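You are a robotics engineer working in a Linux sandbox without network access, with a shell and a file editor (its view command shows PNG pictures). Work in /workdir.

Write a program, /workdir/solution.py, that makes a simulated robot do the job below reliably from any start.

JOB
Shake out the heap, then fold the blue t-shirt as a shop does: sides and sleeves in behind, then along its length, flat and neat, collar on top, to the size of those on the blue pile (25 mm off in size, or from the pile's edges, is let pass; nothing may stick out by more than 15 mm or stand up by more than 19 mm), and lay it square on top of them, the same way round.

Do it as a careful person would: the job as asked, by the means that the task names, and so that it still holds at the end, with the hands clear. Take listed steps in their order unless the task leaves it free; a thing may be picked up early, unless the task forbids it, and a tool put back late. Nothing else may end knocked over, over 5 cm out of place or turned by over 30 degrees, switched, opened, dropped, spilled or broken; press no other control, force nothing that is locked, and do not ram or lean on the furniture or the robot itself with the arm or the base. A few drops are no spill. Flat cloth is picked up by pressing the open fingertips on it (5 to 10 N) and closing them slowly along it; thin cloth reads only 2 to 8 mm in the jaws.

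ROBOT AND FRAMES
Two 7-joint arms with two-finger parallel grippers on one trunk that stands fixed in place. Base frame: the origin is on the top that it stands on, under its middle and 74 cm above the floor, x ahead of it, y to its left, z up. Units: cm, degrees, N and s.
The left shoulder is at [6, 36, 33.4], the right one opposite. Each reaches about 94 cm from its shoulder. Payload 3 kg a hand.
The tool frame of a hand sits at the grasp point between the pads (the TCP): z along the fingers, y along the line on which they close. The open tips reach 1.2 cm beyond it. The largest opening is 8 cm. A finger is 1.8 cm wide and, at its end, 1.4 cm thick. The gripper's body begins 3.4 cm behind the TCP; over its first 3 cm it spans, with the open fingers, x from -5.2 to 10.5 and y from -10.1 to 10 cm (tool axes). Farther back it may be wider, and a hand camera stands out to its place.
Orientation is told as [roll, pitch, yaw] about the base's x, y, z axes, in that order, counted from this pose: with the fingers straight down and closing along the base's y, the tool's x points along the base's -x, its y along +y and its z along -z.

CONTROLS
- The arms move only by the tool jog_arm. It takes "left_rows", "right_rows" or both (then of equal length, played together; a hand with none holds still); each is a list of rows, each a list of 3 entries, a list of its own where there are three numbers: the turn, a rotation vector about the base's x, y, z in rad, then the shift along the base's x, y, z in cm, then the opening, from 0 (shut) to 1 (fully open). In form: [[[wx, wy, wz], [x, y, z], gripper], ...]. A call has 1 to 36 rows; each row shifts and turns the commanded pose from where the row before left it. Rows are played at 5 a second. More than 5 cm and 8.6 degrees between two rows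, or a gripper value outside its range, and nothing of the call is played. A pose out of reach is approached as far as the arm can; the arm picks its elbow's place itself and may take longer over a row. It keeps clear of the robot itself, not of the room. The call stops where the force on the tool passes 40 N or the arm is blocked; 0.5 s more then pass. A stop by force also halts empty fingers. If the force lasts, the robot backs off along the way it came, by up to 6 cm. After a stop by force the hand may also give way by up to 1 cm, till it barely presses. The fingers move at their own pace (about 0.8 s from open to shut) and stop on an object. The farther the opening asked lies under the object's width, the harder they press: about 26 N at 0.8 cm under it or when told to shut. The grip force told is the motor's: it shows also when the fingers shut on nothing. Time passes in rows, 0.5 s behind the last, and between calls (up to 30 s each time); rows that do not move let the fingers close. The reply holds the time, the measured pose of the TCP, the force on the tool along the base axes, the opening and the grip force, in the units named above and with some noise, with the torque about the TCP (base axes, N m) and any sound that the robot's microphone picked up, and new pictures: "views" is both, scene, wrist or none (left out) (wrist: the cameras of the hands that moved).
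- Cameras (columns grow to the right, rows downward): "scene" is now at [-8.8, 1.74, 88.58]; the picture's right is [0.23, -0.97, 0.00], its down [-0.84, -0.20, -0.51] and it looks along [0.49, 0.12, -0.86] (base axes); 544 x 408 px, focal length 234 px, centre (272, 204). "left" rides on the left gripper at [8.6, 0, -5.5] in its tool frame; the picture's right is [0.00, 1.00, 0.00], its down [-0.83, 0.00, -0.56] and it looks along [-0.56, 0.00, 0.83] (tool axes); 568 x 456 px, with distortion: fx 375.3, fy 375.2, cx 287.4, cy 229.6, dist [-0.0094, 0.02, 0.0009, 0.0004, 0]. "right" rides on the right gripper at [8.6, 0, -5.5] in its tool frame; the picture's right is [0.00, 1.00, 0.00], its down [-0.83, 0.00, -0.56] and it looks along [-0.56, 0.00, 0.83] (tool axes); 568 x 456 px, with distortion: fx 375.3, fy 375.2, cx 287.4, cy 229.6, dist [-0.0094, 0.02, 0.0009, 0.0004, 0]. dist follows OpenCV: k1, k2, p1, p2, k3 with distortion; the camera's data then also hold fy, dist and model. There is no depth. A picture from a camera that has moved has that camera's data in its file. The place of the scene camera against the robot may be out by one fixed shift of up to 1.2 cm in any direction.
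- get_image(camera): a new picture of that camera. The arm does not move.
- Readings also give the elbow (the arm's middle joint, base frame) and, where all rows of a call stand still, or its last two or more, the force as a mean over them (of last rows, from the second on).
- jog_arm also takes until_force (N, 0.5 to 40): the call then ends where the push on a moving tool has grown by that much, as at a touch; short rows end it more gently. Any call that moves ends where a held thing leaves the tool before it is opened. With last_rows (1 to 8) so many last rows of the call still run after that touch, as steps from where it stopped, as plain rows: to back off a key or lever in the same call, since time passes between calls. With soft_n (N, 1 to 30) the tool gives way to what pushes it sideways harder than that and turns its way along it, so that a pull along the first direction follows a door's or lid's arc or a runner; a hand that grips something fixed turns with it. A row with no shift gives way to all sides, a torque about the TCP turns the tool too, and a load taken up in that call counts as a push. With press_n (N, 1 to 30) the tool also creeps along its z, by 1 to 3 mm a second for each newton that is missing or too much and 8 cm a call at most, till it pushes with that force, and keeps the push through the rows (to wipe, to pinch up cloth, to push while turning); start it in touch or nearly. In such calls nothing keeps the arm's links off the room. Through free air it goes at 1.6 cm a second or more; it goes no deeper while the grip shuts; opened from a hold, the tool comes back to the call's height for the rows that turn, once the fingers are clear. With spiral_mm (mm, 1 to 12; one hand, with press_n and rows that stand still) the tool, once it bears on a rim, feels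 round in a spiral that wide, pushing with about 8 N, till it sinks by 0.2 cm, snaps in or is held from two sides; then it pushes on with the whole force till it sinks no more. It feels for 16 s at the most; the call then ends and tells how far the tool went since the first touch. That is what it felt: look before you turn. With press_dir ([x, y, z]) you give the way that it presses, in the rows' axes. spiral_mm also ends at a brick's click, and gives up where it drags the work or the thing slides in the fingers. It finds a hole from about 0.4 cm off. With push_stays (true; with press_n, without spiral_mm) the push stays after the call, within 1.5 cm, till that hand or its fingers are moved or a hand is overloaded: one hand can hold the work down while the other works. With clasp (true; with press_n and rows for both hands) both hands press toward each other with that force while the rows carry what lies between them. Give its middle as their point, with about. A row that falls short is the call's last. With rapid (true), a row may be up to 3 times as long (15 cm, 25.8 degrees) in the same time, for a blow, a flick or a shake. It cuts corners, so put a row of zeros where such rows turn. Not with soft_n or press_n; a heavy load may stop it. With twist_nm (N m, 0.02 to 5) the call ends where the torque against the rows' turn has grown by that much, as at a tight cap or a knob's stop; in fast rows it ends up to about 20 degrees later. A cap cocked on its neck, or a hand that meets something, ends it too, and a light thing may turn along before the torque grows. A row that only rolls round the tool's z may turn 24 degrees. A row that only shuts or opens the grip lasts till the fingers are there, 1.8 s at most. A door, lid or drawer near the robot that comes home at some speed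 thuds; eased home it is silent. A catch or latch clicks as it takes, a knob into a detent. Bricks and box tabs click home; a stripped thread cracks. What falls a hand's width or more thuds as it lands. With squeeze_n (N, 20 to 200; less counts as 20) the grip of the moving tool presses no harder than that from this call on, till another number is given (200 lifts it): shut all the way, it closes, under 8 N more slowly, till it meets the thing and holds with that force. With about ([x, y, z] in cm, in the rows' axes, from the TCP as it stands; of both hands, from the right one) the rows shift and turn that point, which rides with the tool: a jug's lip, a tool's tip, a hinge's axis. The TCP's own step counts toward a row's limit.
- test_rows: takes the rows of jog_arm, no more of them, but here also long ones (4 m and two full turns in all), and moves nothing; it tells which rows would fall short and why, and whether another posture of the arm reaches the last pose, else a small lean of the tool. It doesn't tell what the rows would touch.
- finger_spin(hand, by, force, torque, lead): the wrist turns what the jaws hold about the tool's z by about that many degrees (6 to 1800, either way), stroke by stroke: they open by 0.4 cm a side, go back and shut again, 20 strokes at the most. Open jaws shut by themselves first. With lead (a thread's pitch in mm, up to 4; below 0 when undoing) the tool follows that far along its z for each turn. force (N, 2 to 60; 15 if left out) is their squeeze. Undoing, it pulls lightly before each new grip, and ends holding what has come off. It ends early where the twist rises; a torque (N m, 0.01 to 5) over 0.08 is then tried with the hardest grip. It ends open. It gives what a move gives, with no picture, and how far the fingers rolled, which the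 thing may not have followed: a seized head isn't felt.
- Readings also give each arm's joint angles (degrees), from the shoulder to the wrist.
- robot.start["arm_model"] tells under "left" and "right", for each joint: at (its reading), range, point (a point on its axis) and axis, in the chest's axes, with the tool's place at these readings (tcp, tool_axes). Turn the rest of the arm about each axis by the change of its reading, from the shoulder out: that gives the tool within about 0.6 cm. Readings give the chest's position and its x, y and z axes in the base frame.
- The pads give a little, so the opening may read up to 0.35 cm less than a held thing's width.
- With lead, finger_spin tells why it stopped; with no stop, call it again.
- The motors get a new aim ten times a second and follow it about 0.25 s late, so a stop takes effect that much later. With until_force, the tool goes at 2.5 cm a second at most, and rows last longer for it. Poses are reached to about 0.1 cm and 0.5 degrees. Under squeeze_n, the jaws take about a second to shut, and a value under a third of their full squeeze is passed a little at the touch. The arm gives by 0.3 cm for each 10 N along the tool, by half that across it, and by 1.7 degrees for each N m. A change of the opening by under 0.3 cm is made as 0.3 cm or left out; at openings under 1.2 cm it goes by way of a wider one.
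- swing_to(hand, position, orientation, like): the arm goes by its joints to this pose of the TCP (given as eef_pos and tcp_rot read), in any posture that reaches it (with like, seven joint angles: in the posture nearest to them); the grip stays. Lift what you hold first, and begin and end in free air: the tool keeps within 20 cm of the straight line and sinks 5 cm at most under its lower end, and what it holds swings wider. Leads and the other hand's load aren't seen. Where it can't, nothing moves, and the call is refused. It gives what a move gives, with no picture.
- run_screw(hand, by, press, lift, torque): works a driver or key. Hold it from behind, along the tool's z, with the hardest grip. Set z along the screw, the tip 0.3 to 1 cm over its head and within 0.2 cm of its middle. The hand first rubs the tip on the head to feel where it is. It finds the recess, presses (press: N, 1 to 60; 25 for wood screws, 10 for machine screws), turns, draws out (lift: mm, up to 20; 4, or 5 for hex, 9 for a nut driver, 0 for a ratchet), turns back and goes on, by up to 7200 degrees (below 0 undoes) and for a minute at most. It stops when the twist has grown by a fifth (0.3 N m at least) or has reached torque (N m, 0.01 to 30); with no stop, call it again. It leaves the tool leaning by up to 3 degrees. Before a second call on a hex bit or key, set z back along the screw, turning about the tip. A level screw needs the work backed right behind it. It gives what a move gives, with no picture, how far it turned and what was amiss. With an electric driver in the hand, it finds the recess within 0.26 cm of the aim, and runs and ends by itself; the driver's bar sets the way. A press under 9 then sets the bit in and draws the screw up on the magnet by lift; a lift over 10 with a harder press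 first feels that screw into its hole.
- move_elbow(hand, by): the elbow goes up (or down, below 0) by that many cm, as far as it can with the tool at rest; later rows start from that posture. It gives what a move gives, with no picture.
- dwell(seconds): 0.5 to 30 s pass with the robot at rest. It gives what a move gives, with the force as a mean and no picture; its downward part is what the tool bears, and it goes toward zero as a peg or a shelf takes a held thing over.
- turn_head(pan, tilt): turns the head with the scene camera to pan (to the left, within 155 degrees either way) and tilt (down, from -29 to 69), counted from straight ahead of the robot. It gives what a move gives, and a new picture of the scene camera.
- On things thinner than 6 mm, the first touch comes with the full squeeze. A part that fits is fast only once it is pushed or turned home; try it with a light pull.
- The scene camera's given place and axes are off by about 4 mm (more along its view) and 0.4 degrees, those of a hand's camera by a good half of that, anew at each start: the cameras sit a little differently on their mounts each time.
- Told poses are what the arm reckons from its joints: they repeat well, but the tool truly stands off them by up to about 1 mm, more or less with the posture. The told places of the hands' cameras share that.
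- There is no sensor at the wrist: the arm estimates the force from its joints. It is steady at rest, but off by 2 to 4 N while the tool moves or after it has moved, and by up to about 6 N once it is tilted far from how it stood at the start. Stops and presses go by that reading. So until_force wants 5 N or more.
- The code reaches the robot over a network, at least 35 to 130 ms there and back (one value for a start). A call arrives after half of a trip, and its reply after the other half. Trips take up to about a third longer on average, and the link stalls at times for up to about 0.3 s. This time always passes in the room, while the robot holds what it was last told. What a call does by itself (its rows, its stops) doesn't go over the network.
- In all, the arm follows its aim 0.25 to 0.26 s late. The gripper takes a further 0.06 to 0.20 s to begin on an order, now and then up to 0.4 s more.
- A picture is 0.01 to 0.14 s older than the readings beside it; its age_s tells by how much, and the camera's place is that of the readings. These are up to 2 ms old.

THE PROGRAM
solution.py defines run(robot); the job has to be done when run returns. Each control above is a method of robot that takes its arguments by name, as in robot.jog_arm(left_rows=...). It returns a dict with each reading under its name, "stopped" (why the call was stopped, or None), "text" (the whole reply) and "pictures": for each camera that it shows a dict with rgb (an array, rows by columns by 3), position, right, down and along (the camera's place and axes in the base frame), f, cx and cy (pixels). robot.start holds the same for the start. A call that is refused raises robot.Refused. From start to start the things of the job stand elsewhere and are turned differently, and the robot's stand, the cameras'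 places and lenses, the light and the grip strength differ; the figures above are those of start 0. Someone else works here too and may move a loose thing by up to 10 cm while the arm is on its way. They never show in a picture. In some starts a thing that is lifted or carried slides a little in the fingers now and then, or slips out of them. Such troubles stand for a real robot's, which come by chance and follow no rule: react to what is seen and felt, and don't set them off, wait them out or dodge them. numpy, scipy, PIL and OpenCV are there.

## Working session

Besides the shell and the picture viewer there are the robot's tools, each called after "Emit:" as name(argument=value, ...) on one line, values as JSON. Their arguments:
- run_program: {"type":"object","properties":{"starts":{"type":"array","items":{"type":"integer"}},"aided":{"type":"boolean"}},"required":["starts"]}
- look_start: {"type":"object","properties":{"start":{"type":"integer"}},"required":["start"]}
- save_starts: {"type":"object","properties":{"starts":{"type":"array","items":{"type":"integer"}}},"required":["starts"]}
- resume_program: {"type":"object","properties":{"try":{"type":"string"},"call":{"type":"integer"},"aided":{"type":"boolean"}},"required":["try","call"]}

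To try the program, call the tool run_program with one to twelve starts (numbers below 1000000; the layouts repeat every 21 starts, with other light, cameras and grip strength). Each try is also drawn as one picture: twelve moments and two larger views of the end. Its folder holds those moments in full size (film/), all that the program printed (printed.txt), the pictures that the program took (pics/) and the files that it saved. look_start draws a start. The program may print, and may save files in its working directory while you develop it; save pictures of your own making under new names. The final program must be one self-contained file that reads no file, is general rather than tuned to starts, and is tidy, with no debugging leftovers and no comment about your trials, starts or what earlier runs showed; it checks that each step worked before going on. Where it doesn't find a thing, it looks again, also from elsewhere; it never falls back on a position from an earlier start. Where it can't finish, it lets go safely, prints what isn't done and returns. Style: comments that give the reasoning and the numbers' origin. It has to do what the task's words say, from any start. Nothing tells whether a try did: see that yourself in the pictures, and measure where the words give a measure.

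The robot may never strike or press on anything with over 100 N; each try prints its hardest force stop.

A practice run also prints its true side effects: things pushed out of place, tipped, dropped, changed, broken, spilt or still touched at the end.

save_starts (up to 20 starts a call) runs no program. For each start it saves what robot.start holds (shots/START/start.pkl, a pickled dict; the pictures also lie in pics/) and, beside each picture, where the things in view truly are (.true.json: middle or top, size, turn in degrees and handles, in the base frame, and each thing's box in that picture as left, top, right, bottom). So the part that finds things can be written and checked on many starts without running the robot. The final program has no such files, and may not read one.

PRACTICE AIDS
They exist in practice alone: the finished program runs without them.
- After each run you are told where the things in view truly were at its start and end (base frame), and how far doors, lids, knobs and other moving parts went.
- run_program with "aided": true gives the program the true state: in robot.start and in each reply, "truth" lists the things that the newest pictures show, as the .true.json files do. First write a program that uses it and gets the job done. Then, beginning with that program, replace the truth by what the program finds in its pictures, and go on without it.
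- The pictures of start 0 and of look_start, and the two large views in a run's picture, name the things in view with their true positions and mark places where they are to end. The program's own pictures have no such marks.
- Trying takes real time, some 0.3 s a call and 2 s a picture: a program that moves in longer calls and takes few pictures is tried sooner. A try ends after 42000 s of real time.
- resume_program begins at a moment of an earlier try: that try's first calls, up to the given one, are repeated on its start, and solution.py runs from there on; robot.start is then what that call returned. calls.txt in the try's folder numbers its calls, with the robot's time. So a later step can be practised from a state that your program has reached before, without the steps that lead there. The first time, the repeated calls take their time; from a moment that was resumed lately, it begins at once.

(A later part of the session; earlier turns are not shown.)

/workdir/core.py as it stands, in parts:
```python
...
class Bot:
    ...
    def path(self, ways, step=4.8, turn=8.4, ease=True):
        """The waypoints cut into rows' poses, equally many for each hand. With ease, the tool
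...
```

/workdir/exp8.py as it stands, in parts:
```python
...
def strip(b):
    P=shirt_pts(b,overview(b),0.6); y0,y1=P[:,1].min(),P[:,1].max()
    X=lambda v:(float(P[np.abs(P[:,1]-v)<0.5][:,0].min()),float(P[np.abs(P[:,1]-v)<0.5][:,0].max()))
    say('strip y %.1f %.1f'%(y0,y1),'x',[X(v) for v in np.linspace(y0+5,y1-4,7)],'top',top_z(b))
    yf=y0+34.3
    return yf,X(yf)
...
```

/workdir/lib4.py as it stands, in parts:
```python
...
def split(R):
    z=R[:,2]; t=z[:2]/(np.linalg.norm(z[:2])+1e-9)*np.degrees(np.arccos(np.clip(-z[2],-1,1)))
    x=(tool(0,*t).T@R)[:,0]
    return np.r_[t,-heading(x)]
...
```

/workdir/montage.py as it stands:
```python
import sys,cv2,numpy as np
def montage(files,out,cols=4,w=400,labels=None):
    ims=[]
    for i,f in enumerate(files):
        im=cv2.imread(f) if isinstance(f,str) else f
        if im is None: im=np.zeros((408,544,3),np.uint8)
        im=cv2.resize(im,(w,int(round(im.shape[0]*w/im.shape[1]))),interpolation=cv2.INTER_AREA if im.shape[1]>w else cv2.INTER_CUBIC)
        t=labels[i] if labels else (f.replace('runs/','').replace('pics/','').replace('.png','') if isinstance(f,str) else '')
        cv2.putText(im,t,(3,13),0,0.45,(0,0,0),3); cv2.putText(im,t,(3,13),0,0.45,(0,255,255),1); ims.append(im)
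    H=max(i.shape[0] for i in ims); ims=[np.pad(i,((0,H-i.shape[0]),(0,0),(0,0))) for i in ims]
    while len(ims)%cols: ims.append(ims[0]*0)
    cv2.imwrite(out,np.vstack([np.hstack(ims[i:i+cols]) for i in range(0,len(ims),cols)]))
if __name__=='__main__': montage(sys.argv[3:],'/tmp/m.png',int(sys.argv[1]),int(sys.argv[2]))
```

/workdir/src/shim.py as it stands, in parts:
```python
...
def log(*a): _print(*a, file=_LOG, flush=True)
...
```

```bash
cd /workdir; for s in 0 1 2 3 4 5; do echo ---- $s; grep -v "^ *[0-9]* t=[0-9]* \(find_pile\|fold_line\)" runs/017_start$s/printed.txt | sed -E "s/np.float64\(([^)]*)\)/\1/g; s/np.True_/T/g; s/np.False_/F/g; s/array\(//g; s/'left'/L/g; s/'right'/R/g; s/  +/ /g" | cut -c1-170 | head -60; done
```

```text
---- 0
 8 t=16 pinch [(R, [31. , 15.9, 2. ]), 0.75, 10.1)]
 14 t=30 pinch [(L, [49.4, 1.6, 1.2]), 0.35, 2.1)]
 19 t=42 hold_up ('diagonal', F, 45.0) ({L: (0, 1.2), R: (2, 2.7)}, 2.5, [ 3, 12, 20, 44, 45, 45, 45, 44, 39, 34]), 'span 66.0')
 24 t=54 pinch [(R, [19.7, 11.4, 1.6]), 0.55, 7.0)]
 27 t=64 hold_up ('side', T, 43.0) ({L: (0, 1.1), R: (3, 1.6)}, 0.0, [40, 43, 43, 44, 44, 46, 49, 63, 49, 50]), 'span 54.6')
 35 t=85 pinch [(L, [43. , 21.4, 1.5]), 0.49, 6.3), (R, [ 40.1, -33.8, 1.7]), 0.35, 3.8)]
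FLAW the shirt is not as wide as the pile
Attempt 1 failed: a hand did not get where it was sent
 52 t=125 pinch [(R, [50.7, 24.1, 1.8]), 0.49, 5.4)]
 58 t=140 pinch [(L, [41.9, -0.7, 1.4]), 0.43, 4.0)]
 63 t=151 hold_up ('diagonal', F, 25.5) ({L: (2, 0.9), R: (0, 8.6)}, 1.5, [13, 13, 20, 23, 22, 16, 21, 25, 16, 7]), 'span 65.9')
 68 t=162 pinch [(R, [32.5, 19.6, 1.5]), 0.38, 6.2)]
 71 t=170 hold_up ('side', F, 46.0) ({L: (2, 0.9), R: (3, 13.6)}, 0.0, [42, 45, 46, 49, 49, 50, 51, 52, 54, 56]), 'span 30.8')
 76 t=182 pinch [(L, [27. , 8.2, 1.2]), 0.49, 0.3)]
 79 t=191 hold_up ('other', F, 36.5) ({L: (1, 2.7), R: (3, 14.0)}, 8.5, [ 6, 17, 26, 32, 35, 32, 29, 26, 19, 17]), 'span 54.7')
 86 t=206 pinch [(R, [ 40.1, -14.6, 1.4]), 0.61, 5.7)]
 91 t=217 hold_up ('sleeve left', F, 39.5) ({L: (1, 2.6), R: (3, 1.8)}, 7.0, [ 8, 19, 39, 39, 38, 38, 36, 27, 19, 3]), 'span 66.0')
 97 t=230 pinch [(R, [ 23.9, -10. , 1.7]), 0.52, -0.1)]
100 t=237 hold_up ('other', F, 33.5) ({L: (1, 3.2), R: (0, 17.5)}, 2.5, [ 2, 6, 8, 10, 12, 15, 19, 22, 29, 31]), 'span 54.6')
107 t=255 pinch [(L, [43.4, -4.1, 1.3]), 0.32, 2.7)]
110 t=262 hold_up ('other', F, 42.0) ({L: (1, 0.2), R: (2, 26.9)}, 8.5, [ 9, 27, 40, 40, 40, 40, 39, 36, 34, 41]), 'span 54.6')
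117 t=281 pinch [(R, [ 44.8, -24.5, 1.5]), 0.64, 8.1)]
122 t=291 hold_up ('diagonal', T, 46.0) ({L: (1, 0.2), R: (3, 12.8)}, 8.5, [ 6, 16, 25, 33, 42, 44, 41, 34, 27, 15]), 'span 65.9')
127 t=306 pinch [(R, [22.9, -0.2, 1.5]), 0.41, 7.0)]
130 t=314 hold_up ('side', F, 45.25) ({L: (1, 0.2), R: (2, 1.9)}, 2.5, [43, 45, 45, 46, 49, 50, 53, 66, 57, 56]), 'span 54.6')
135 t=325 pinch [(L, [25.6, 28.1, 1.6]), 0.32, 2.4)]
140 t=335 hold_up ('sleeves', F, 45.0) ({L: (0, 2.4), R: (2, 2.1)}, 11.5, [ 4, 15, 47, 46, 46, 44, 41, 35, 28, 17]), 'span 66.0')
Setting the shirt down: a hand did not get where it was sent
154 t=365 pinch [(R, [50.1, 31.8, 2.1]), 0.75, 8.6)]
160 t=380 pinch [(L, [45.9, 1.4, 1.6]), 0.84, 8.5)]
163 t=387 hold_up ('other', F, 30.5) ({L: (2, 4.3), R: (0, 3.3)}, 9.5, [ 7, 12, 22, 30, 28, 25, 21, 18, 14, 7]), 'span 54.6')
170 t=402 pinch [(R, [41.3, -8.4, 1.3]), 0.41, -0.6)]
Attempt 2 failed: the shirt could not be shaken out
Not done: the shirt is not folded and laid on the pile
---- 1
 8 t=16 pinch [(R, [51.4, 3.9, 1.8]), 0.71, 6.8)]
 14 t=33 pinch [(L, [39.9, -8.7, 1.3]), 0.53, -0.6)]
 17 t=40 hold_up ('sleeve left', T, 56.5) ({L: (3, 1.9), R: (2, 2.1)}, 4.5, [ 8, 21, 40, 55, 55, 54, 54, 54, 54, 54]), 'span 54.6')
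 22 t=56 pinch [(R, [23. , 15. , 1.5]), 0.69, 6.6)]
 25 t=66 hold_up ('sleeve left', F, 60.0) ({L: (3, 1.9), R: (0, 3.4)}, 0.5, [39, 45, 51, 55, 58, 58, 49, 49, 45, 36]), 'span 54.6')
 31 t=81 pinch [(R, [24.6, 10. , 1.4]), 0.48, 3.2)]
 34 t=90 hold_up ('other', T, 54.0) ({L: (3, 2.0), R: (2, 2.8)}, 6.0, [ 4, 10, 37, 48, 50, 52, 52, 53, 53, 52]), 'span 54.7')
 42 t=108 pinch [(L, [45.6, 3.9, 1.3]), 0.36, 1.0)]
 47 t=118 hold_up ('sleeves', F, 44.0) ({L: (0, 2.0), R: (2, 2.7)}, 10.5, [ 6, 43, 44, 44, 44, 43, 41, 36, 33, 23]), 'span 66.1')
Setting the shirt down: a hand did not get where it was sent
 61 t=150 pinch [(R, [ 46.1, -35.5, 2. ]), 0.82, 14.1)]
 67 t=166 pinch [(L, [41.5, -0.2, 1.4]), 0.46, 2.4)]
 72 t=177 hold_up ('diagonal', F, 50.5) ({L: (0, 2.0), R: (2, 1.3)}, 9.5, [ 7, 17, 38, 50, 49, 48, 45, 41, 36, 32]), 'span 66.0')
 78 t=191 pinch [(R, [25.1, 12.6, 1.4]), 0.38, 4.9)]
 81 t=201 hold_up ('side', T, 46.5) ({L: (0, 2.1), R: (3, 1.7)}, 1.5, [47, 46, 46, 46, 45, 46, 62, 70, 53, 53]), 'span 54.5')
 88 t=222 pinch [(L, [44.7, 21.4, 1.5]), 0.78, 12.3), (R, [ 39.4, -32.8, 1.6]), 0.25, 8.5)]
FLAW the shirt is not as wide as the pile
Attempt 1 failed: a hand did not get where it was sent
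105 t=262 pinch [(R, [31. , 24.9, 1.8]), 0.46, 6.8)]
111 t=280 pinch [(L, [50.9, -0.3, 1.2]), 0.42, 1.3)]
116 t=291 hold_up ('sleeves', F, 49.25) ({L: (3, 1.0), R: (1, 5.2)}, 3.5, [11, 30, 38, 44, 48, 51, 53, 54, 32, 21]), 'span 66.0')
121 t=304 pinch [(L, [ 22.3, -21.2, 1.4]), 0.63, 6.7)]
124 t=314 hold_up ('side', T, 39.75) ({L: (2, 1.9), R: (1, 6.2)}, 0.5, [24, 31, 48, 50, 48, 57, 62, 59, 42, 20]), 'span 54.3')
131 t=332 pinch [(L, [44.3, 17.1, 1.5]), 0.34, 7.9), (R, [ 41.2, -31.4, 1.7]), 0.57, 6.3)]
FLAW the shirt does not lie at its full length
FLAW the print is not in the middle
Attempt 2 failed: a hand did not get where it was sent
Not done: the shirt does not lie at its full length; the shirt is not folded and laid on the pile
---- 2
 8 t=16 pinch [(R, [31.1, 16.4, 1.9]), 0.58, 12.9)]
 14 t=31 pinch [(L, [50.5, 0.7, 1.3]), 0.43, -0.8)]
 19 t=43 hold_up ('diagonal', F, 47.0) ({L: (0, 2.2), R: (2, 2.2)}, 3.0, [ 1, 10, 20, 47, 46, 45, 45, 43, 42, 34]), 'span 65.9')
 24 t=58 pinch [(R, [20.2, 11.6, 1.4]), 0.46, 5.8)]
 27 t=68 hold_up ('side', T, 38.5) ({L: (0, 2.1), R: (3, 1.5)}, 2.5, [36, 37, 40, 41, 45, 47, 58, 63, 50, 52]), 'span 54.6')
FLAW the side was not laid flat
Attempt 1 failed: the side was not laid flat
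 42 t=99 pinch [(R, [29.3, 22.9, 1.8]), 0.4, 9.4)]
 48 t=117 pinch [(L, [52.6, -2.4, 1.2]), 0.55, 0.1)]
 51 t=125 hold_up ('other', F, 58.5) ({L: (3, 2.0), R: (1, 12.8)}, 5.5, [ 5, 27, 32, 39, 44, 48, 51, 54, 57, 32]), 'span 54.7')
 58 t=141 pinch [(R, [ 48.5, -11.4, 1.6]), 0.43, 9.1)]
 61 t=149 hold_up ('other', F, 49.5) ({L: (3, 2.1), R: (1, 7.2)}, 8.5, [ 3, 20, 27, 33, 36, 40, 43, 44, 46, 25]), 'span 54.5')
 68 t=164 pinch [(L, [45.2, -0.4, 1.5]), 0.4, 7.4)]
 71 t=172 hold_up ('other', F, 38.5) ({L: (3, 21.3), R: (1, 7.5)}, 9.0, [18, 20, 26, 30, 35, 36, 29, 23, 18, 10]), 'span 54.6')
 78 t=187 pinch [(R, [49. , -9.6, 1.3]), 0.33, -0.1)]
 81 t=195 hold_up ('other', F, 46.5) ({L: (3, 22.1), R: (1, 4.6)}, 9.5, [10, 21, 27, 34, 41, 45, 31, 35, 30, 10]), 'span 54.6')
 89 t=214 pinch [(L, [48.8, 3.5, 1.4]), 0.46, 3.2)]
 92 t=221 hold_up ('other', F, 41.0) ({L: (3, 3.7), R: (1, 4.3)}, 9.0, [10, 21, 32, 40, 34, 34, 38, 40, 40, 15]), 'span 54.6')
 99 t=238 pinch [(R, [ 47.6, -10.9, 1.4]), 0.43, 6.4)]
102 t=246 hold_up ('other', F, 46.0) ({L: (3, 3.4), R: (1, 6.2)}, 10.0, [11, 21, 32, 43, 38, 36, 40, 43, 46, 25]), 'span 54.8')
109 t=261 pinch [(L, [45.3, 6.7, 1.4]), 0.45, 3.0)]
114 t=272 hold_up ('other', F, 38.5) ({L: (3, 30.0), R: (1, 6.7)}, 6.5, [21, 31, 31, 37, 29, 31, 34, 36, 26, 11]), 'span 66.0')
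122 t=293 pinch [(R, [ 47.2, -18.2, 1.3]), 0.46, 0.1)]
127 t=304 hold_up ('other', F, 37.0) ({L: (3, 30.4), R: (1, 4.0)}, 5.5, [ 1, 30, 30, 37, 29, 29, 32, 35, 29, 12]), 'span 65.9')
134 t=320 pinch [(L, [39.5, 7.3, 1.4]), 0.43, 6.7)]
Attempt 2 failed: the shirt could not be shaken out
Not done: the shirt is not folded and laid on the pile
---- 3
 8 t=16 pinch [(R, [31.1, 16.3, 2. ]), 0.7, 13.2)]
 14 t=32 pinch [(L, [51.2, 1.3, 1.2]), 0.48, -1.3)]
 19 t=43 hold_up ('diagonal', F, 49.0) ({L: (0, 1.5), R: (2, 2.1)}, 4.0, [ 5, 15, 24, 49, 48, 47, 47, 45, 40, 35]), 'span 66.1')
 24 t=58 pinch [(R, [22.2, 11.5, 1.5]), 0.44, 7.2)]
 27 t=68 hold_up ('side', T, 40.5) ({L: (0, 1.5), R: (3, 1.6)}, 3.0, [39, 39, 41, 45, 48, 51, 65, 63, 54, 55]), 'span 54.6')
 35 t=88 pinch [(L, [45.2, 17.5, 1.7]), 0.26, 3.4), (R, [ 38.8, -33.9, 1.7]), 0.33, 7.1)]
Attempt 1 failed: a hand did not get where it was sent
 52 t=130 pinch [(R, [49.6, 24.8, 1.6]), 0.41, 6.1)]
 58 t=145 pinch [(L, [48.5, 0.4, 1.8]), 0.67, 10.2)]
 61 t=153 hold_up ('other', F, 38.5) ({L: (2, 22.4), R: (0, 7.6)}, 10.0, [28, 27, 31, 30, 28, 31, 34, 36, 38, 21]), 'span 54.5')
 68 t=170 pinch [(R, [43.2, -8.2, 1.5]), 0.63, 8.6)]
 73 t=182 hold_up ('diagonal', F, 45.0) ({L: (3, 27.7), R: (0, 4.2)}, 2.0, [15, 29, 27, 26, 30, 35, 40, 45, 27, 6]), 'span 66.1')
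Setting the shirt down: a hand did not get where it was sent
 89 t=218 pinch [(R, [50.6, 32.2, 3.8]), 0.44, 2.3)]
 96 t=236 pinch [(L, [44.8, -8.6, 1.5]), 0.63, 5.6)]
 99 t=245 hold_up ('other', F, 41.5) ({L: (0, 1.0), R: (2, 19.5)}, 6.0, [18, 20, 19, 18, 21, 33, 41, 39, 34, 28]), 'span 54.7')
106 t=264 pinch [(R, [ 44.5, -12.3, 1.5]), 0.52, 7.0)]
111 t=276 hold_up ('diagonal', F, 42.5) ({L: (0, 1.0), R: (2, 4.5)}, 8.0, [ 7, 15, 23, 42, 42, 39, 37, 35, 29, 21]), 'span 65.9')
116 t=291 pinch [(R, [23.6, 9.1, 1.5]), 0.67, 8.6)]
119 t=302 hold_up ('side', T, 36.25) ({L: (0, 1.1), R: (3, 2.0)}, 0.5, [15, 38, 34, 38, 39, 53, 56, 53, 48, 47]), 'span 54.1')
126 t=323 pinch [(L, [44.1, 13.3, 1.5]), 0.26, 3.8), (R, [ 40.2, -35.1, 1.6]), 0.59, 5.1)]
Attempt 2 failed: a hand did not get where it was sent
Not done: the shirt is not folded and laid on the pile
---- 4
 8 t=16 pinch [(R, [31.5, 15.9, 1.7]), 0.84, 12.8)]
 14 t=31 pinch [(L, [49.2, -0.5, 1.3]), 0.42, 0.5)]
 19 t=42 hold_up ('diagonal', F, 45.5) ({L: (0, 2.3), R: (2, 2.0)}, 2.0, [ 3, 13, 21, 45, 44, 43, 42, 40, 38, 30]), 'span 65.9')
 24 t=55 pinch [(R, [19. , 9.5, 1.4]), 0.38, 6.7)]
 27 t=65 hold_up ('side', T, 40.75) ({L: (0, 2.3), R: (3, 1.6)}, 1.0, [39, 40, 41, 41, 42, 43, 52, 68, 49, 50]), 'span 54.6')
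 35 t=88 pinch [(L, [46.9, 19.1, 1.4]), 0.28, 7.1), (R, [ 39.8, -32.6, 1.6]), 0.3, 5.8)]
FLAW the shirt is not as wide as the pile
Attempt 1 failed: a hand did not get where it was sent
 52 t=127 pinch [(R, [ 30.6, -37.9, 1.9]), 0.48, 9.7)]
 58 t=143 pinch [(L, [42.9, -1. , 1.5]), 0.52, 5.5)]
 63 t=154 hold_up ('sleeve left', F, 28.0) ({L: (0, 4.6), R: (2, 26.8)}, 0.0, [ 5, 27, 27, 26, 26, 26, 25, 24, 18, 8]), 'span 65.9')
 68 t=171 pinch [(R, [ 27.8, -21. , 1.5]), 0.56, 1.5)]
 71 t=180 hold_up ('other', F, 46.0) ({L: (0, 4.8), R: (2, 5.1)}, 6.0, [ 9, 18, 24, 38, 45, 45, 45, 43, 40, 30]), 'span 54.6')
 78 t=196 pinch [(L, [46.8, -0.7, 1.4]), 0.44, -0.7)]
 81 t=205 hold_up ('other', T, 24.5) ({L: (0, 2.8), R: (2, 5.2)}, 6.5, [13, 16, 21, 24, 23, 21, 19, 18, 15, 3]), 'span 54.5')
 88 t=221 pinch [(R, [51.8, -5.9, 1.4]), 0.58, 2.0)]
 91 t=229 hold_up ('other', T, 36.5) ({L: (0, 2.8), R: (2, 1.2)}, 8.5, [14, 17, 25, 31, 36, 33, 26, 17, 10, 1]), 'span 54.6')
 98 t=243 pinch [(L, [45.8, 9.3, 1.3]), 0.4, -0.8)]
103 t=253 hold_up ('sleeves', F, 46.5) ({L: (0, 2.9), R: (2, 1.2)}, 11.5, [ 5, 17, 49, 48, 46, 45, 41, 36, 27, 7]), 'span 65.9')
Setting the shirt down: a hand did not get where it was sent
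118 t=284 pinch [(R, [48.2, 31.4, 2. ]), 0.46, 9.2)]
124 t=299 pinch [(L, [47.1, 4.8, 1.4]), 0.6, 3.6)]
129 t=311 hold_up ('sleeve left', T, 40.0) ({L: (2, 1.4), R: (0, 3.6)}, 2.0, [10, 22, 29, 34, 40, 31, 31, 29, 18, 8]), 'span 65.9')
135 t=328 pinch [(R, [23.9, 3. , 1.3]), 0.4, 2.0)]
138 t=338 hold_up ('sleeve left', F, 57.5) ({L: (2, 1.5), R: (3, 1.0)}, 0.0, [ 7, 31, 57, 56, 54, 53, 52, 49, 48, 54]), 'span 54.3')
144 t=357 pinch [(R, [27.2, -3.4, 1.5]), 0.56, 6.0)]
147 t=365 hold_up ('other', F, 34.0) ({L: (2, 1.5), R: (0, 17.8)}, 5.5, [ 6, 12, 12, 22, 33, 32, 24, 22, 22, 24]), 'span 54.7')
154 t=382 pinch [(L, [45.8, -3.6, 1.3]), 0.64, 1.8)]
157 t=390 hold_up ('other', F, 44.5) ({L: (2, 12.4), R: (0, 18.1)}, 7.5, [17, 24, 31, 39, 43, 37, 28, 25, 23, 25]), 'span 54.6')
164 t=406 pinch [(R, [51.3, -9.8, 1.3]), 0.4, 2.2)]
Attempt 2 failed: the shirt could not be shaken out
Not done: the shirt is not folded and laid on the pile
---- 5
 8 t=17 pinch [(R, [31.4, 16.6, 1.9]), 0.68, 9.3)]
 14 t=34 pinch [(L, [50.7, 1.1, 1.3]), 0.47, 1.1)]
 19 t=45 hold_up ('diagonal', F, 46.5) ({L: (0, 1.7), R: (2, 1.6)}, 2.5, [ 4, 14, 22, 45, 46, 46, 45, 43, 40, 34]), 'span 66.0')
 24 t=59 pinch [(R, [19. , 10.7, 1.4]), 0.4, 6.6)]
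 27 t=69 hold_up ('side', T, 42.5) ({L: (0, 1.6), R: (3, 1.9)}, 2.0, [39, 41, 44, 45, 47, 49, 52, 64, 52, 55]), 'span 54.7')
 36 t=86 pinch [(L, [44.1, 22.7, 1.6]), 0.25, 0.1), (R, [ 40.2, -33. , 1.7]), 0.34, 1.2)]
Attempt 1 failed: a hand did not get where it was sent
 53 t=123 pinch [(R, [50.5, 23.9, 1.5]), 0.43, 3.0)]
 59 t=138 pinch [(L, [45.1, -5.1, 1.9]), 1.02, 11.7)]
 62 t=146 hold_up ('other', F, 28.0) ({L: (2, 3.3), R: (0, 7.7)}, 3.5, [17, 17, 17, 18, 24, 27, 24, 19, 13, 8]), 'span 54.7')
 69 t=164 pinch [(R, [48.1, 5.7, 1.6]), 0.71, 7.2)]
 72 t=173 hold_up ('other', F, 21.0) ({L: (2, 3.4), R: (0, 1.4)}, 2.0, [20, 21, 21, 20, 19, 19, 17, 14, 10, 6]), 'span 54.7')
 79 t=187 pinch [(L, [41. , -6.6, 2. ]), 0.81, 14.3)]
 82 t=195 hold_up ('other', T, 33.0) ({L: (2, 3.7), R: (0, 1.6)}, 6.5, [20, 25, 29, 30, 32, 29, 23, 20, 16, 9]), 'span 54.5')
 89 t=213 pinch [(R, [43.3, -9.3, 1.4]), 0.47, 3.8)]
 94 t=224 hold_up ('sleeve left', T, 33.5) ({L: (2, 3.6), R: (0, 1.5)}, 7.0, [21, 26, 30, 32, 33, 29, 30, 23, 13, 3]), 'span 66.0')
100 t=240 pinch [(R, [24.9, -9.4, 1.6]), 0.43, 4.5)]
103 t=248 hold_up ('other', F, 32.5) ({L: (2, 3.5), R: (1, 7.3)}, 1.5, [ 7, 12, 15, 16, 18, 19, 25, 30, 32, 29]), 'span 54.5')
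110 t=263 pinch [(L, [45.2, 5.6, 1.5]), 0.5, 7.6)]
113 t=271 hold_up ('other', F, 53.5) ({L: (3, 12.7), R: (1, 8.0)}, 9.5, [16, 30, 39, 44, 48, 52, 43, 36, 30, 9]), 'span 54.5')
120 t=286 pinch [(R, [ 52.2, -10.3, 1.5]), 0.37, 5.5)]
125 t=297 hold_up ('sleeve left', F, 45.5) ({L: (3, 13.1), R: (1, 1.1)}, 5.0, [12, 25, 34, 40, 43, 45, 34, 27, 17, 6]), 'span 66.0')
130 t=309 pinch [(R, [26.7, -1.8, 1.4]), 0.37, 3.1)]
133 t=317 hold_up ('other', T, 56.0) ({L: (3, 13.1), R: (2, 0.8)}, 0.0, [19, 27, 44, 54, 55, 55, 56, 56, 54, 2]), 'span 54.6')
141 t=337 pinch [(L, [43.5, 7.1, 1.3]), 0.65, 2.1)]
146 t=347 hold_up ('sleeve left', F, 33.0) ({L: (0, 2.4), R: (2, 0.8)}, 11.0, [10, 19, 26, 32, 28, 23, 21, 15, 10, 3]), 'span 66.0')
151 t=362 pinch [(R, [26.7, 6.4, 1.5]), 0.62, 5.8)]
Taking hold again: the left hand has no cloth
Attempt 2 failed: the shirt could not be shaken out
Not done: the shirt is not folded and laid on the pile
```

```bash
cd /workdir; cat > holds.py <<'EOF'
"""All hold_up results of a run with their scene picture."""
import re,sys,glob,os,json
import numpy as np
def holds(r):
    out=[]; last=None; lastT=None
    for l in open('runs/%s/log.txt'%r):
        m=re.match(r'(\d+) (\w+) t=([\d.]+) real=(\d+) L (\[.*?\]) .* R (\[.*?\]) ',l)
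        if m: last=(int(m[1]),eval(m[5]),eval(m[6]))
        if l.startswith('   truth'):
            a=re.findall(r'-?\d+\.\d+',l); lastT=np.array(a[:15],float).reshape(5,3)
        if l.startswith('--> hold_up'):
            out.append(dict(n=last[0],L=last[1],R=last[2],T=lastT,line=l.strip()))
    return out
EOF
python3 - <<'EOF'
import sys; sys.path.insert(0,'/workdir')
import os; os.chdir('/workdir')
from holds import *
from montage import montage
import cv2
ims=[];lab=[]
for s in (2,4,5):
    r='017_start%d'%s
    for h in holds(r)[2:10]:
        f='runs/%s/pics/%03d_scene.png'%(r,h['n'])
        im=cv2.imread(f)
        m=re.search(r"\{'left': (\(.*?\)), 'right': (\(.*?\))\}",h['line'])
        ims.append(None if im is None else im[40:300,100:450]); lab.append('%d/%d %s %s'%(s,h['n'],m[1],m[2]))
montage([i if i is not None else np.zeros((260,350,3),np.uint8) for i in ims],'/tmp/m.png',4,440,lab)
EOF
```

```text
[ WARN:0@0.097] global loadsave.cpp:275 findDecoder imread_('runs/017_start4/pics/063_scene.png'): can't open/read file: check file path/integrity
[ WARN:0@0.129] global loadsave.cpp:275 findDecoder imread_('runs/017_start4/pics/103_scene.png'): can't open/read file: check file path/integrity
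```

View /tmp/m.png

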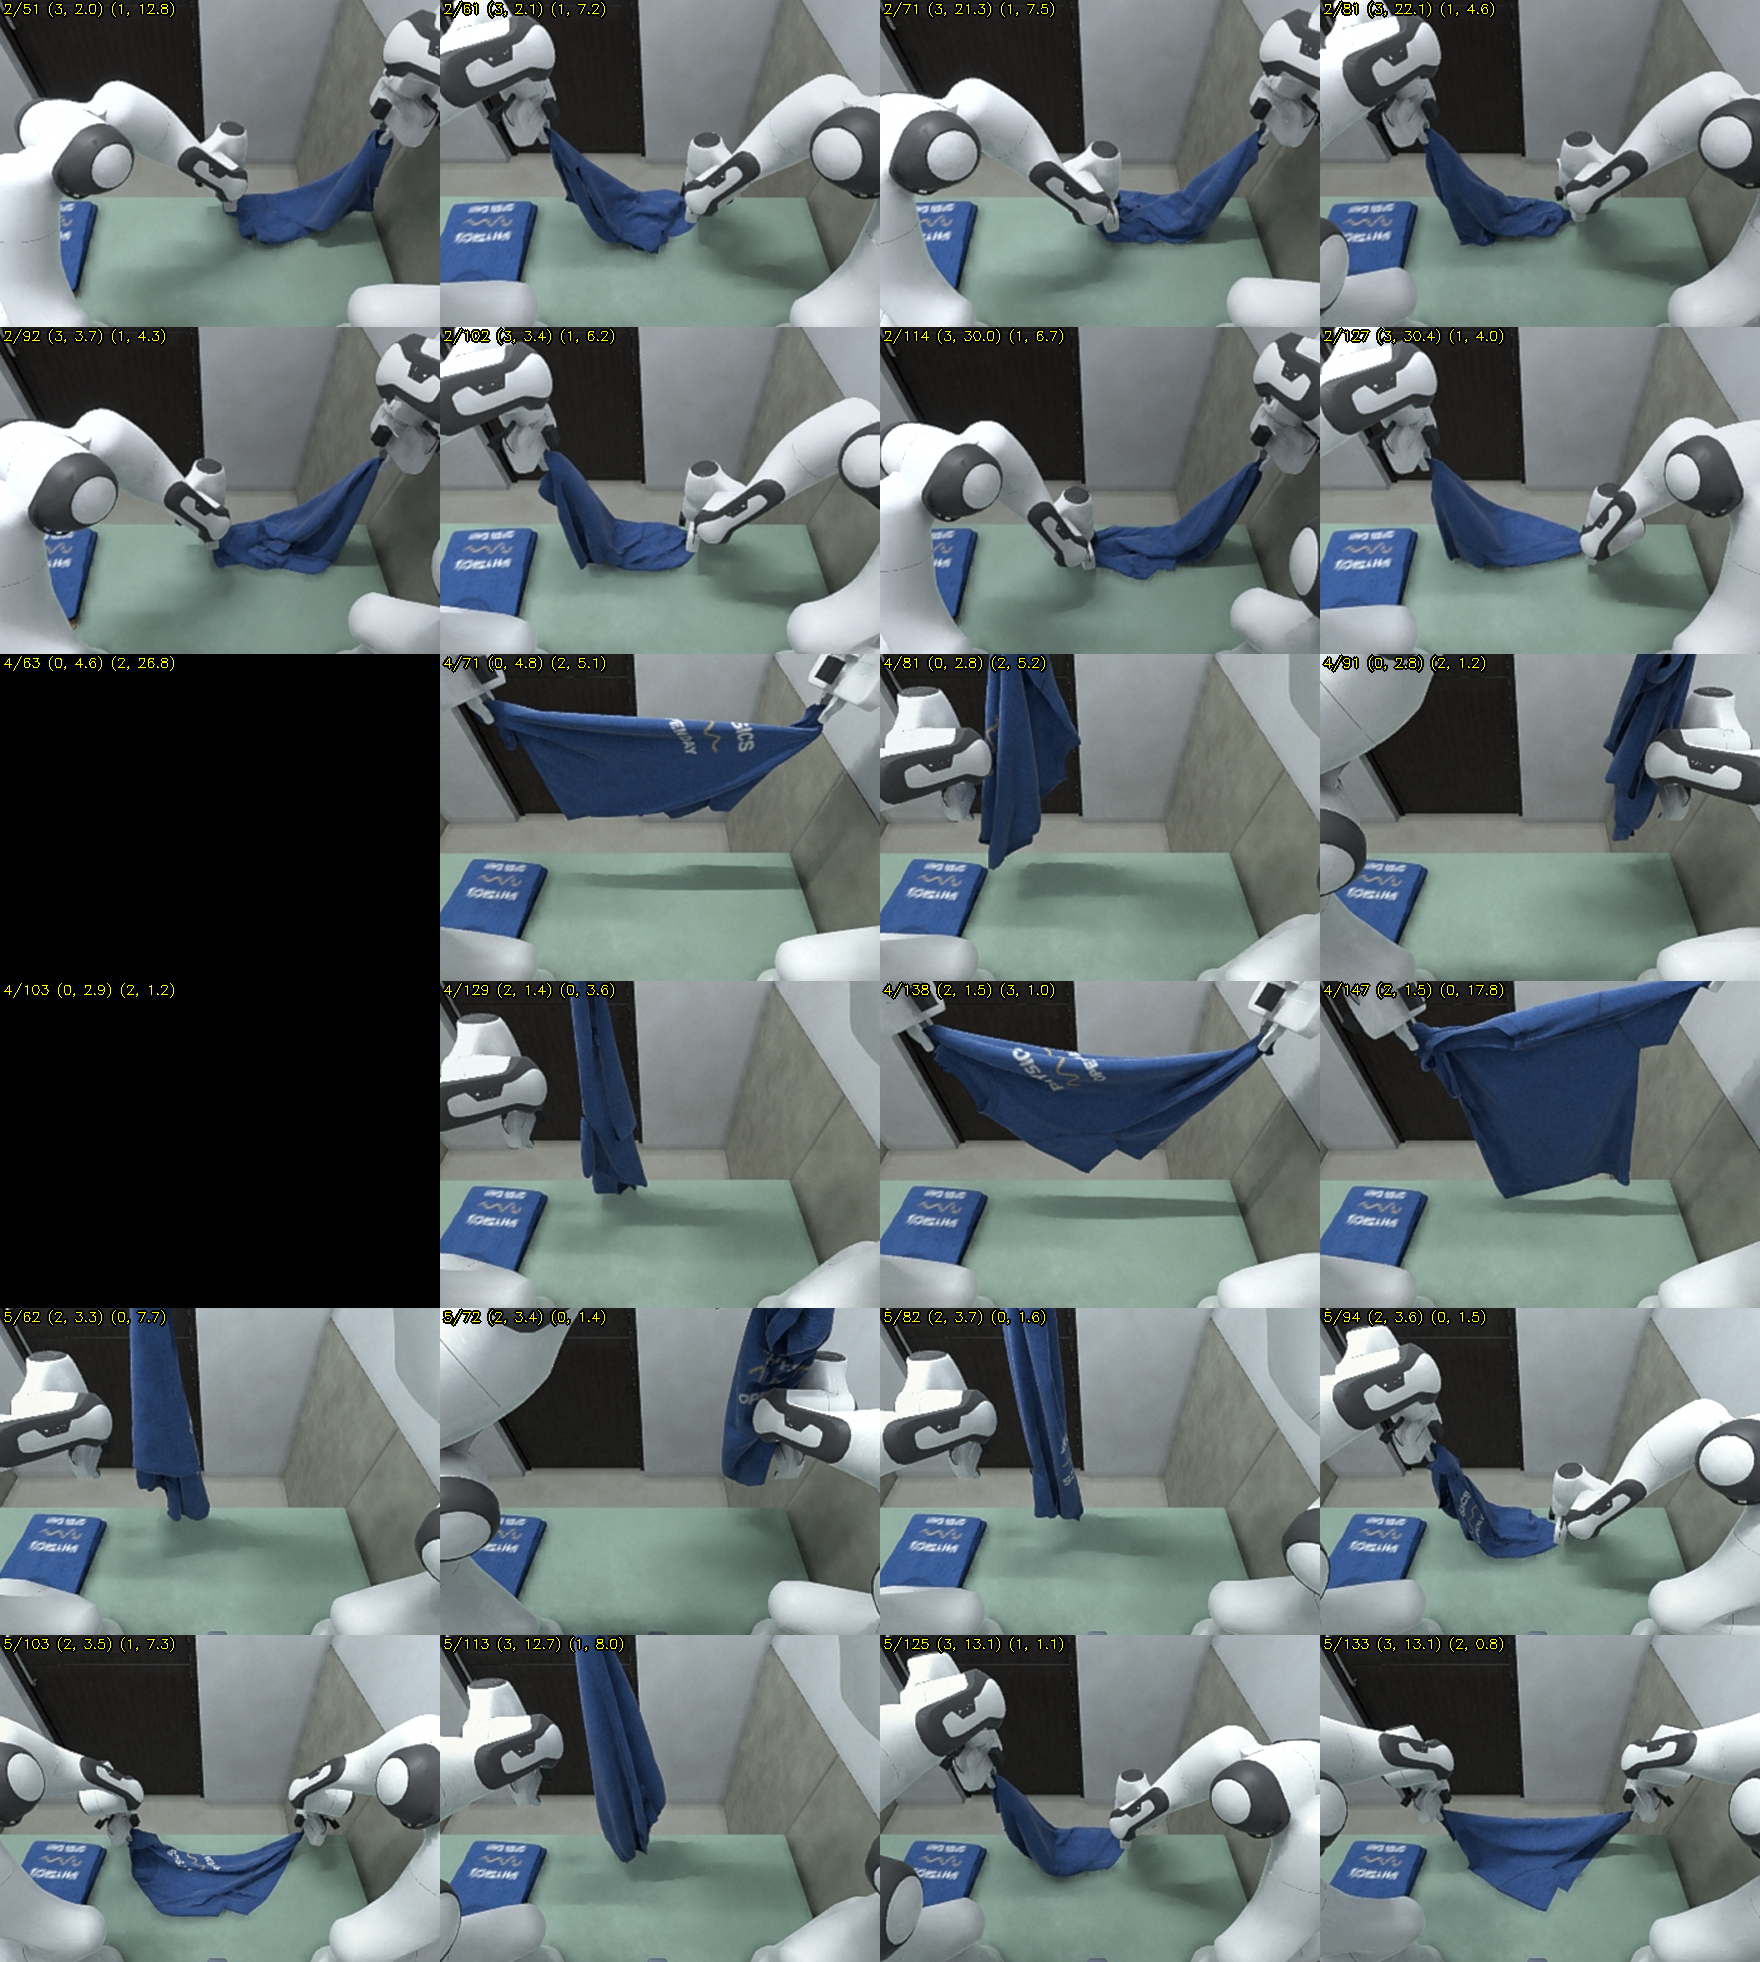

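```bash
cd /workdir; cat runs/017_start4/pics/071_scene.json; echo; sed -n 40,60p runs/017_start4/calls.txt | cut -c1-220; ./lg 017_start4 120 | grep -v truth | sed -n '/^40 /,/^53 /p'
```

```text
{"position": [-8.02, 0.01, 89.18], "right": [0.0014, -1.0, 0.0], "down": [-0.8185, -0.0011, -0.5745], "along": [0.5745, 0.0008, -0.8185], "f": 219.8, "cx": 272.0, "cy": 204.0, "age_s": 0.04}
40 104.3 s jog_arm
41 105.6 s jog_arm
42 107.2 s jog_arm
43 108.0 s jog_arm
44 108.9 s jog_arm
45 110.7 s swing_to
46 113.8 s swing_to
47 117.0 s jog_arm
48 120.4 s jog_arm
49 122.0 s jog_arm
50 123.0 s jog_arm
51 124.3 s jog_arm
52 127.3 s jog_arm
53 130.8 s jog_arm
54 133.2 s jog_arm
55 137.2 s jog_arm
56 138.8 s jog_arm
57 140.0 s jog_arm
58 142.9 s jog_arm
59 146.2 s jog_arm
60 147.8 s jog_arm
40 jog_arm t=104.3 real=3 L [43.15,0.07,50.9] [-9,28,-5] 8.0 F [-0.8,1.2,0.6] R [50.01,-37.93,26.0] [10,0,90] 7.96 F [-1
PRINT FLAW the shirt is not as wide as the pile
41 jog_arm t=105.6 real=1 L [46.34,-15.87,41.9] [-16,22,-8] 8.0 F [-1.7,0.8,0.0] R [50.0,-38.03,26.04] [10,0,90] 7.96 F 
PRINT Attempt 1 failed: a hand did not get where it was sent
== withdraw
42 jog_arm t=107.2 real=1 L [46.34,-15.86,41.82] [-16,22,-8] 8.0 F [-1.6,1.0,-0.5] R [50.02,-37.94,26.02] [10,0,90] 7.96
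43 jog_arm t=108.0 real=1 L [46.34,-15.86,41.82] [-16,22,-8] 8.0 F [-1.5,1.0,-0.5] R [50.02,-37.94,26.02] [10,0,90] 7.96
44 jog_arm t=108.9 real=1 L [46.34,-15.86,41.82] [-16,22,-8] 8.0 F [-1.5,1.0,-0.5] R [50.02,-37.94,26.02] [10,0,90] 7.96
45 swing_to t=110.7 real=1 L [60.6,17.98,34.06] [0,0,0] 8.0 F [0.5,0.0,-0.9] R [50.03,-37.91,26.02] [10,0,90] 7.96 F [-0
46 swing_to t=113.8 real=2 L [60.63,17.92,34.02] [0,0,0] 8.0 F [0.5,0.2,-1.0] R [62.56,-31.25,29.86] [0,0,0] 7.96 F [-0.
== pick_up
47 jog_arm t=117.0 real=3 L [42.96,0.05,51.03] [-9,28,-6] 8.0 F [-0.7,1.1,-0.2] R [49.98,-37.97,25.98] [10,0,90] 7.96 F 
48 jog_arm t=120.4 real=2 L [47.09,41.98,39.94] [0,0,-90] 8.0 F [0.4,0.1,0.0] R [39.99,-11.94,27.94] [0,0,-35] 7.96 F [0
49 jog_arm t=122.0 real=1 L [47.2,41.96,39.92] [0,0,-90] 8.0 F [1.0,0.3,-0.2] R [30.49,-37.94,20.01] [-14,22,-38] 7.96 F
== pinch {'right': ([np.float64(30.52257931628101),np.float64(-37.955413171848804),1.45],array([[-0.8, 0.6, 0. ],
       [ 0.6, 0.8, 0. ],
       [ 0. , 0. ,-1. ]]))}
50 jog_arm t=123.0 real=1 L [47.18,41.99,39.94] [0,0,-90] 8.0 F [0.2,0.3,0.3] R [30.54,-38.04,8.79] [-1,32,-36] 7.96 F [
51 jog_arm t=124.3 real=8 L [47.16,41.97,39.98] [0,0,-90] 8.0 F [0.3,0.1,0.1] R [30.59,-37.92,1.89] [0,30,-35] 7.96 F [-
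52 jog_arm t=127.3 real=56 L [47.16,41.96,39.98] [0,0,-90] 8.0 F [0.4,0.1,0.1] R [30.61,-37.88,1.9] [0,30,-35] 0.48 F [0
--> pinch None [('right',array([ 30.6,-37.9,  1.9]),0.48,9.7)]
== take_lowest right
53 jog_arm t=130.8 real=70 L [47.02,32.97,36.0] [0,0,-90] 8.0 F [-0.1,0.8,-1.4] R [45.96,10.03,79.73] [-18,-64,101] 0.44
```

```bash
cd /workdir; cat > holds.py <<'EOF'
"""All hold_up results of a run with their scene picture."""
import re,sys,glob,os,json
import numpy as np
def holds(r):
    out=[]; last=None; lastT=None; k=0
    for l in open('runs/%s/log.txt'%r):
        m=re.match(r'(\d+) (\w+) t=([\d.]+) real=(\d+) L (\[.*?\]) .* R (\[.*?\]) ',l)
        if m:
            k+=m[2]!='swing_to'
            last=(int(m[1]),eval(m[5]),eval(m[6]),k)
        if l.startswith('   truth'):
            a=re.findall(r'-?\d+\.\d+',l); lastT=np.array(a[:15],float).reshape(5,3)
        if l.startswith('--> hold_up'):
            out.append(dict(n=last[0],L=last[1],R=last[2],k=last[3],T=lastT,line=l.strip(),f='runs/%s/pics/%03d_scene.png'%(r,last[3])))
    return out
EOF
cat > hv.py <<'EOF'
import sys
from holds import *
from montage import montage
import cv2
ims=[];lab=[]
for a in sys.argv[2:]:
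    s,i,j=a.split(':'); r='%s_start%s'%(sys.argv[1],s)
    for h in holds(r)[int(i):int(j)]:
        im=cv2.imread(h['f'])
        m=re.search(r"\{'left': (\(.*?\)), 'right': (\(.*?\))\}",h['line'])
        ims.append(np.zeros((250,380,3),np.uint8) if im is None else im[20:270,90:470]); lab.append('%s/%d %s %s %s'%(s,h['n'],m[1],m[2],h['line'].split("'")[1]))
montage(ims,'/tmp/m.png',5,380,lab)
EOF
python3 hv.py 017 2:0:10 4:2:12 5:2:12
```

```text
[ WARN:0@0.168] global loadsave.cpp:275 findDecoder imread_('runs/017_start4/pics/123_scene.png'): can't open/read file: check file path/integrity
[ WARN:0@0.177] global loadsave.cpp:275 findDecoder imread_('runs/017_start4/pics/139_scene.png'): can't open/read file: check file path/integrity
[ WARN:0@0.188] global loadsave.cpp:275 findDecoder imread_('runs/017_start5/pics/059_scene.png'): can't open/read file: check file path/integrity
```

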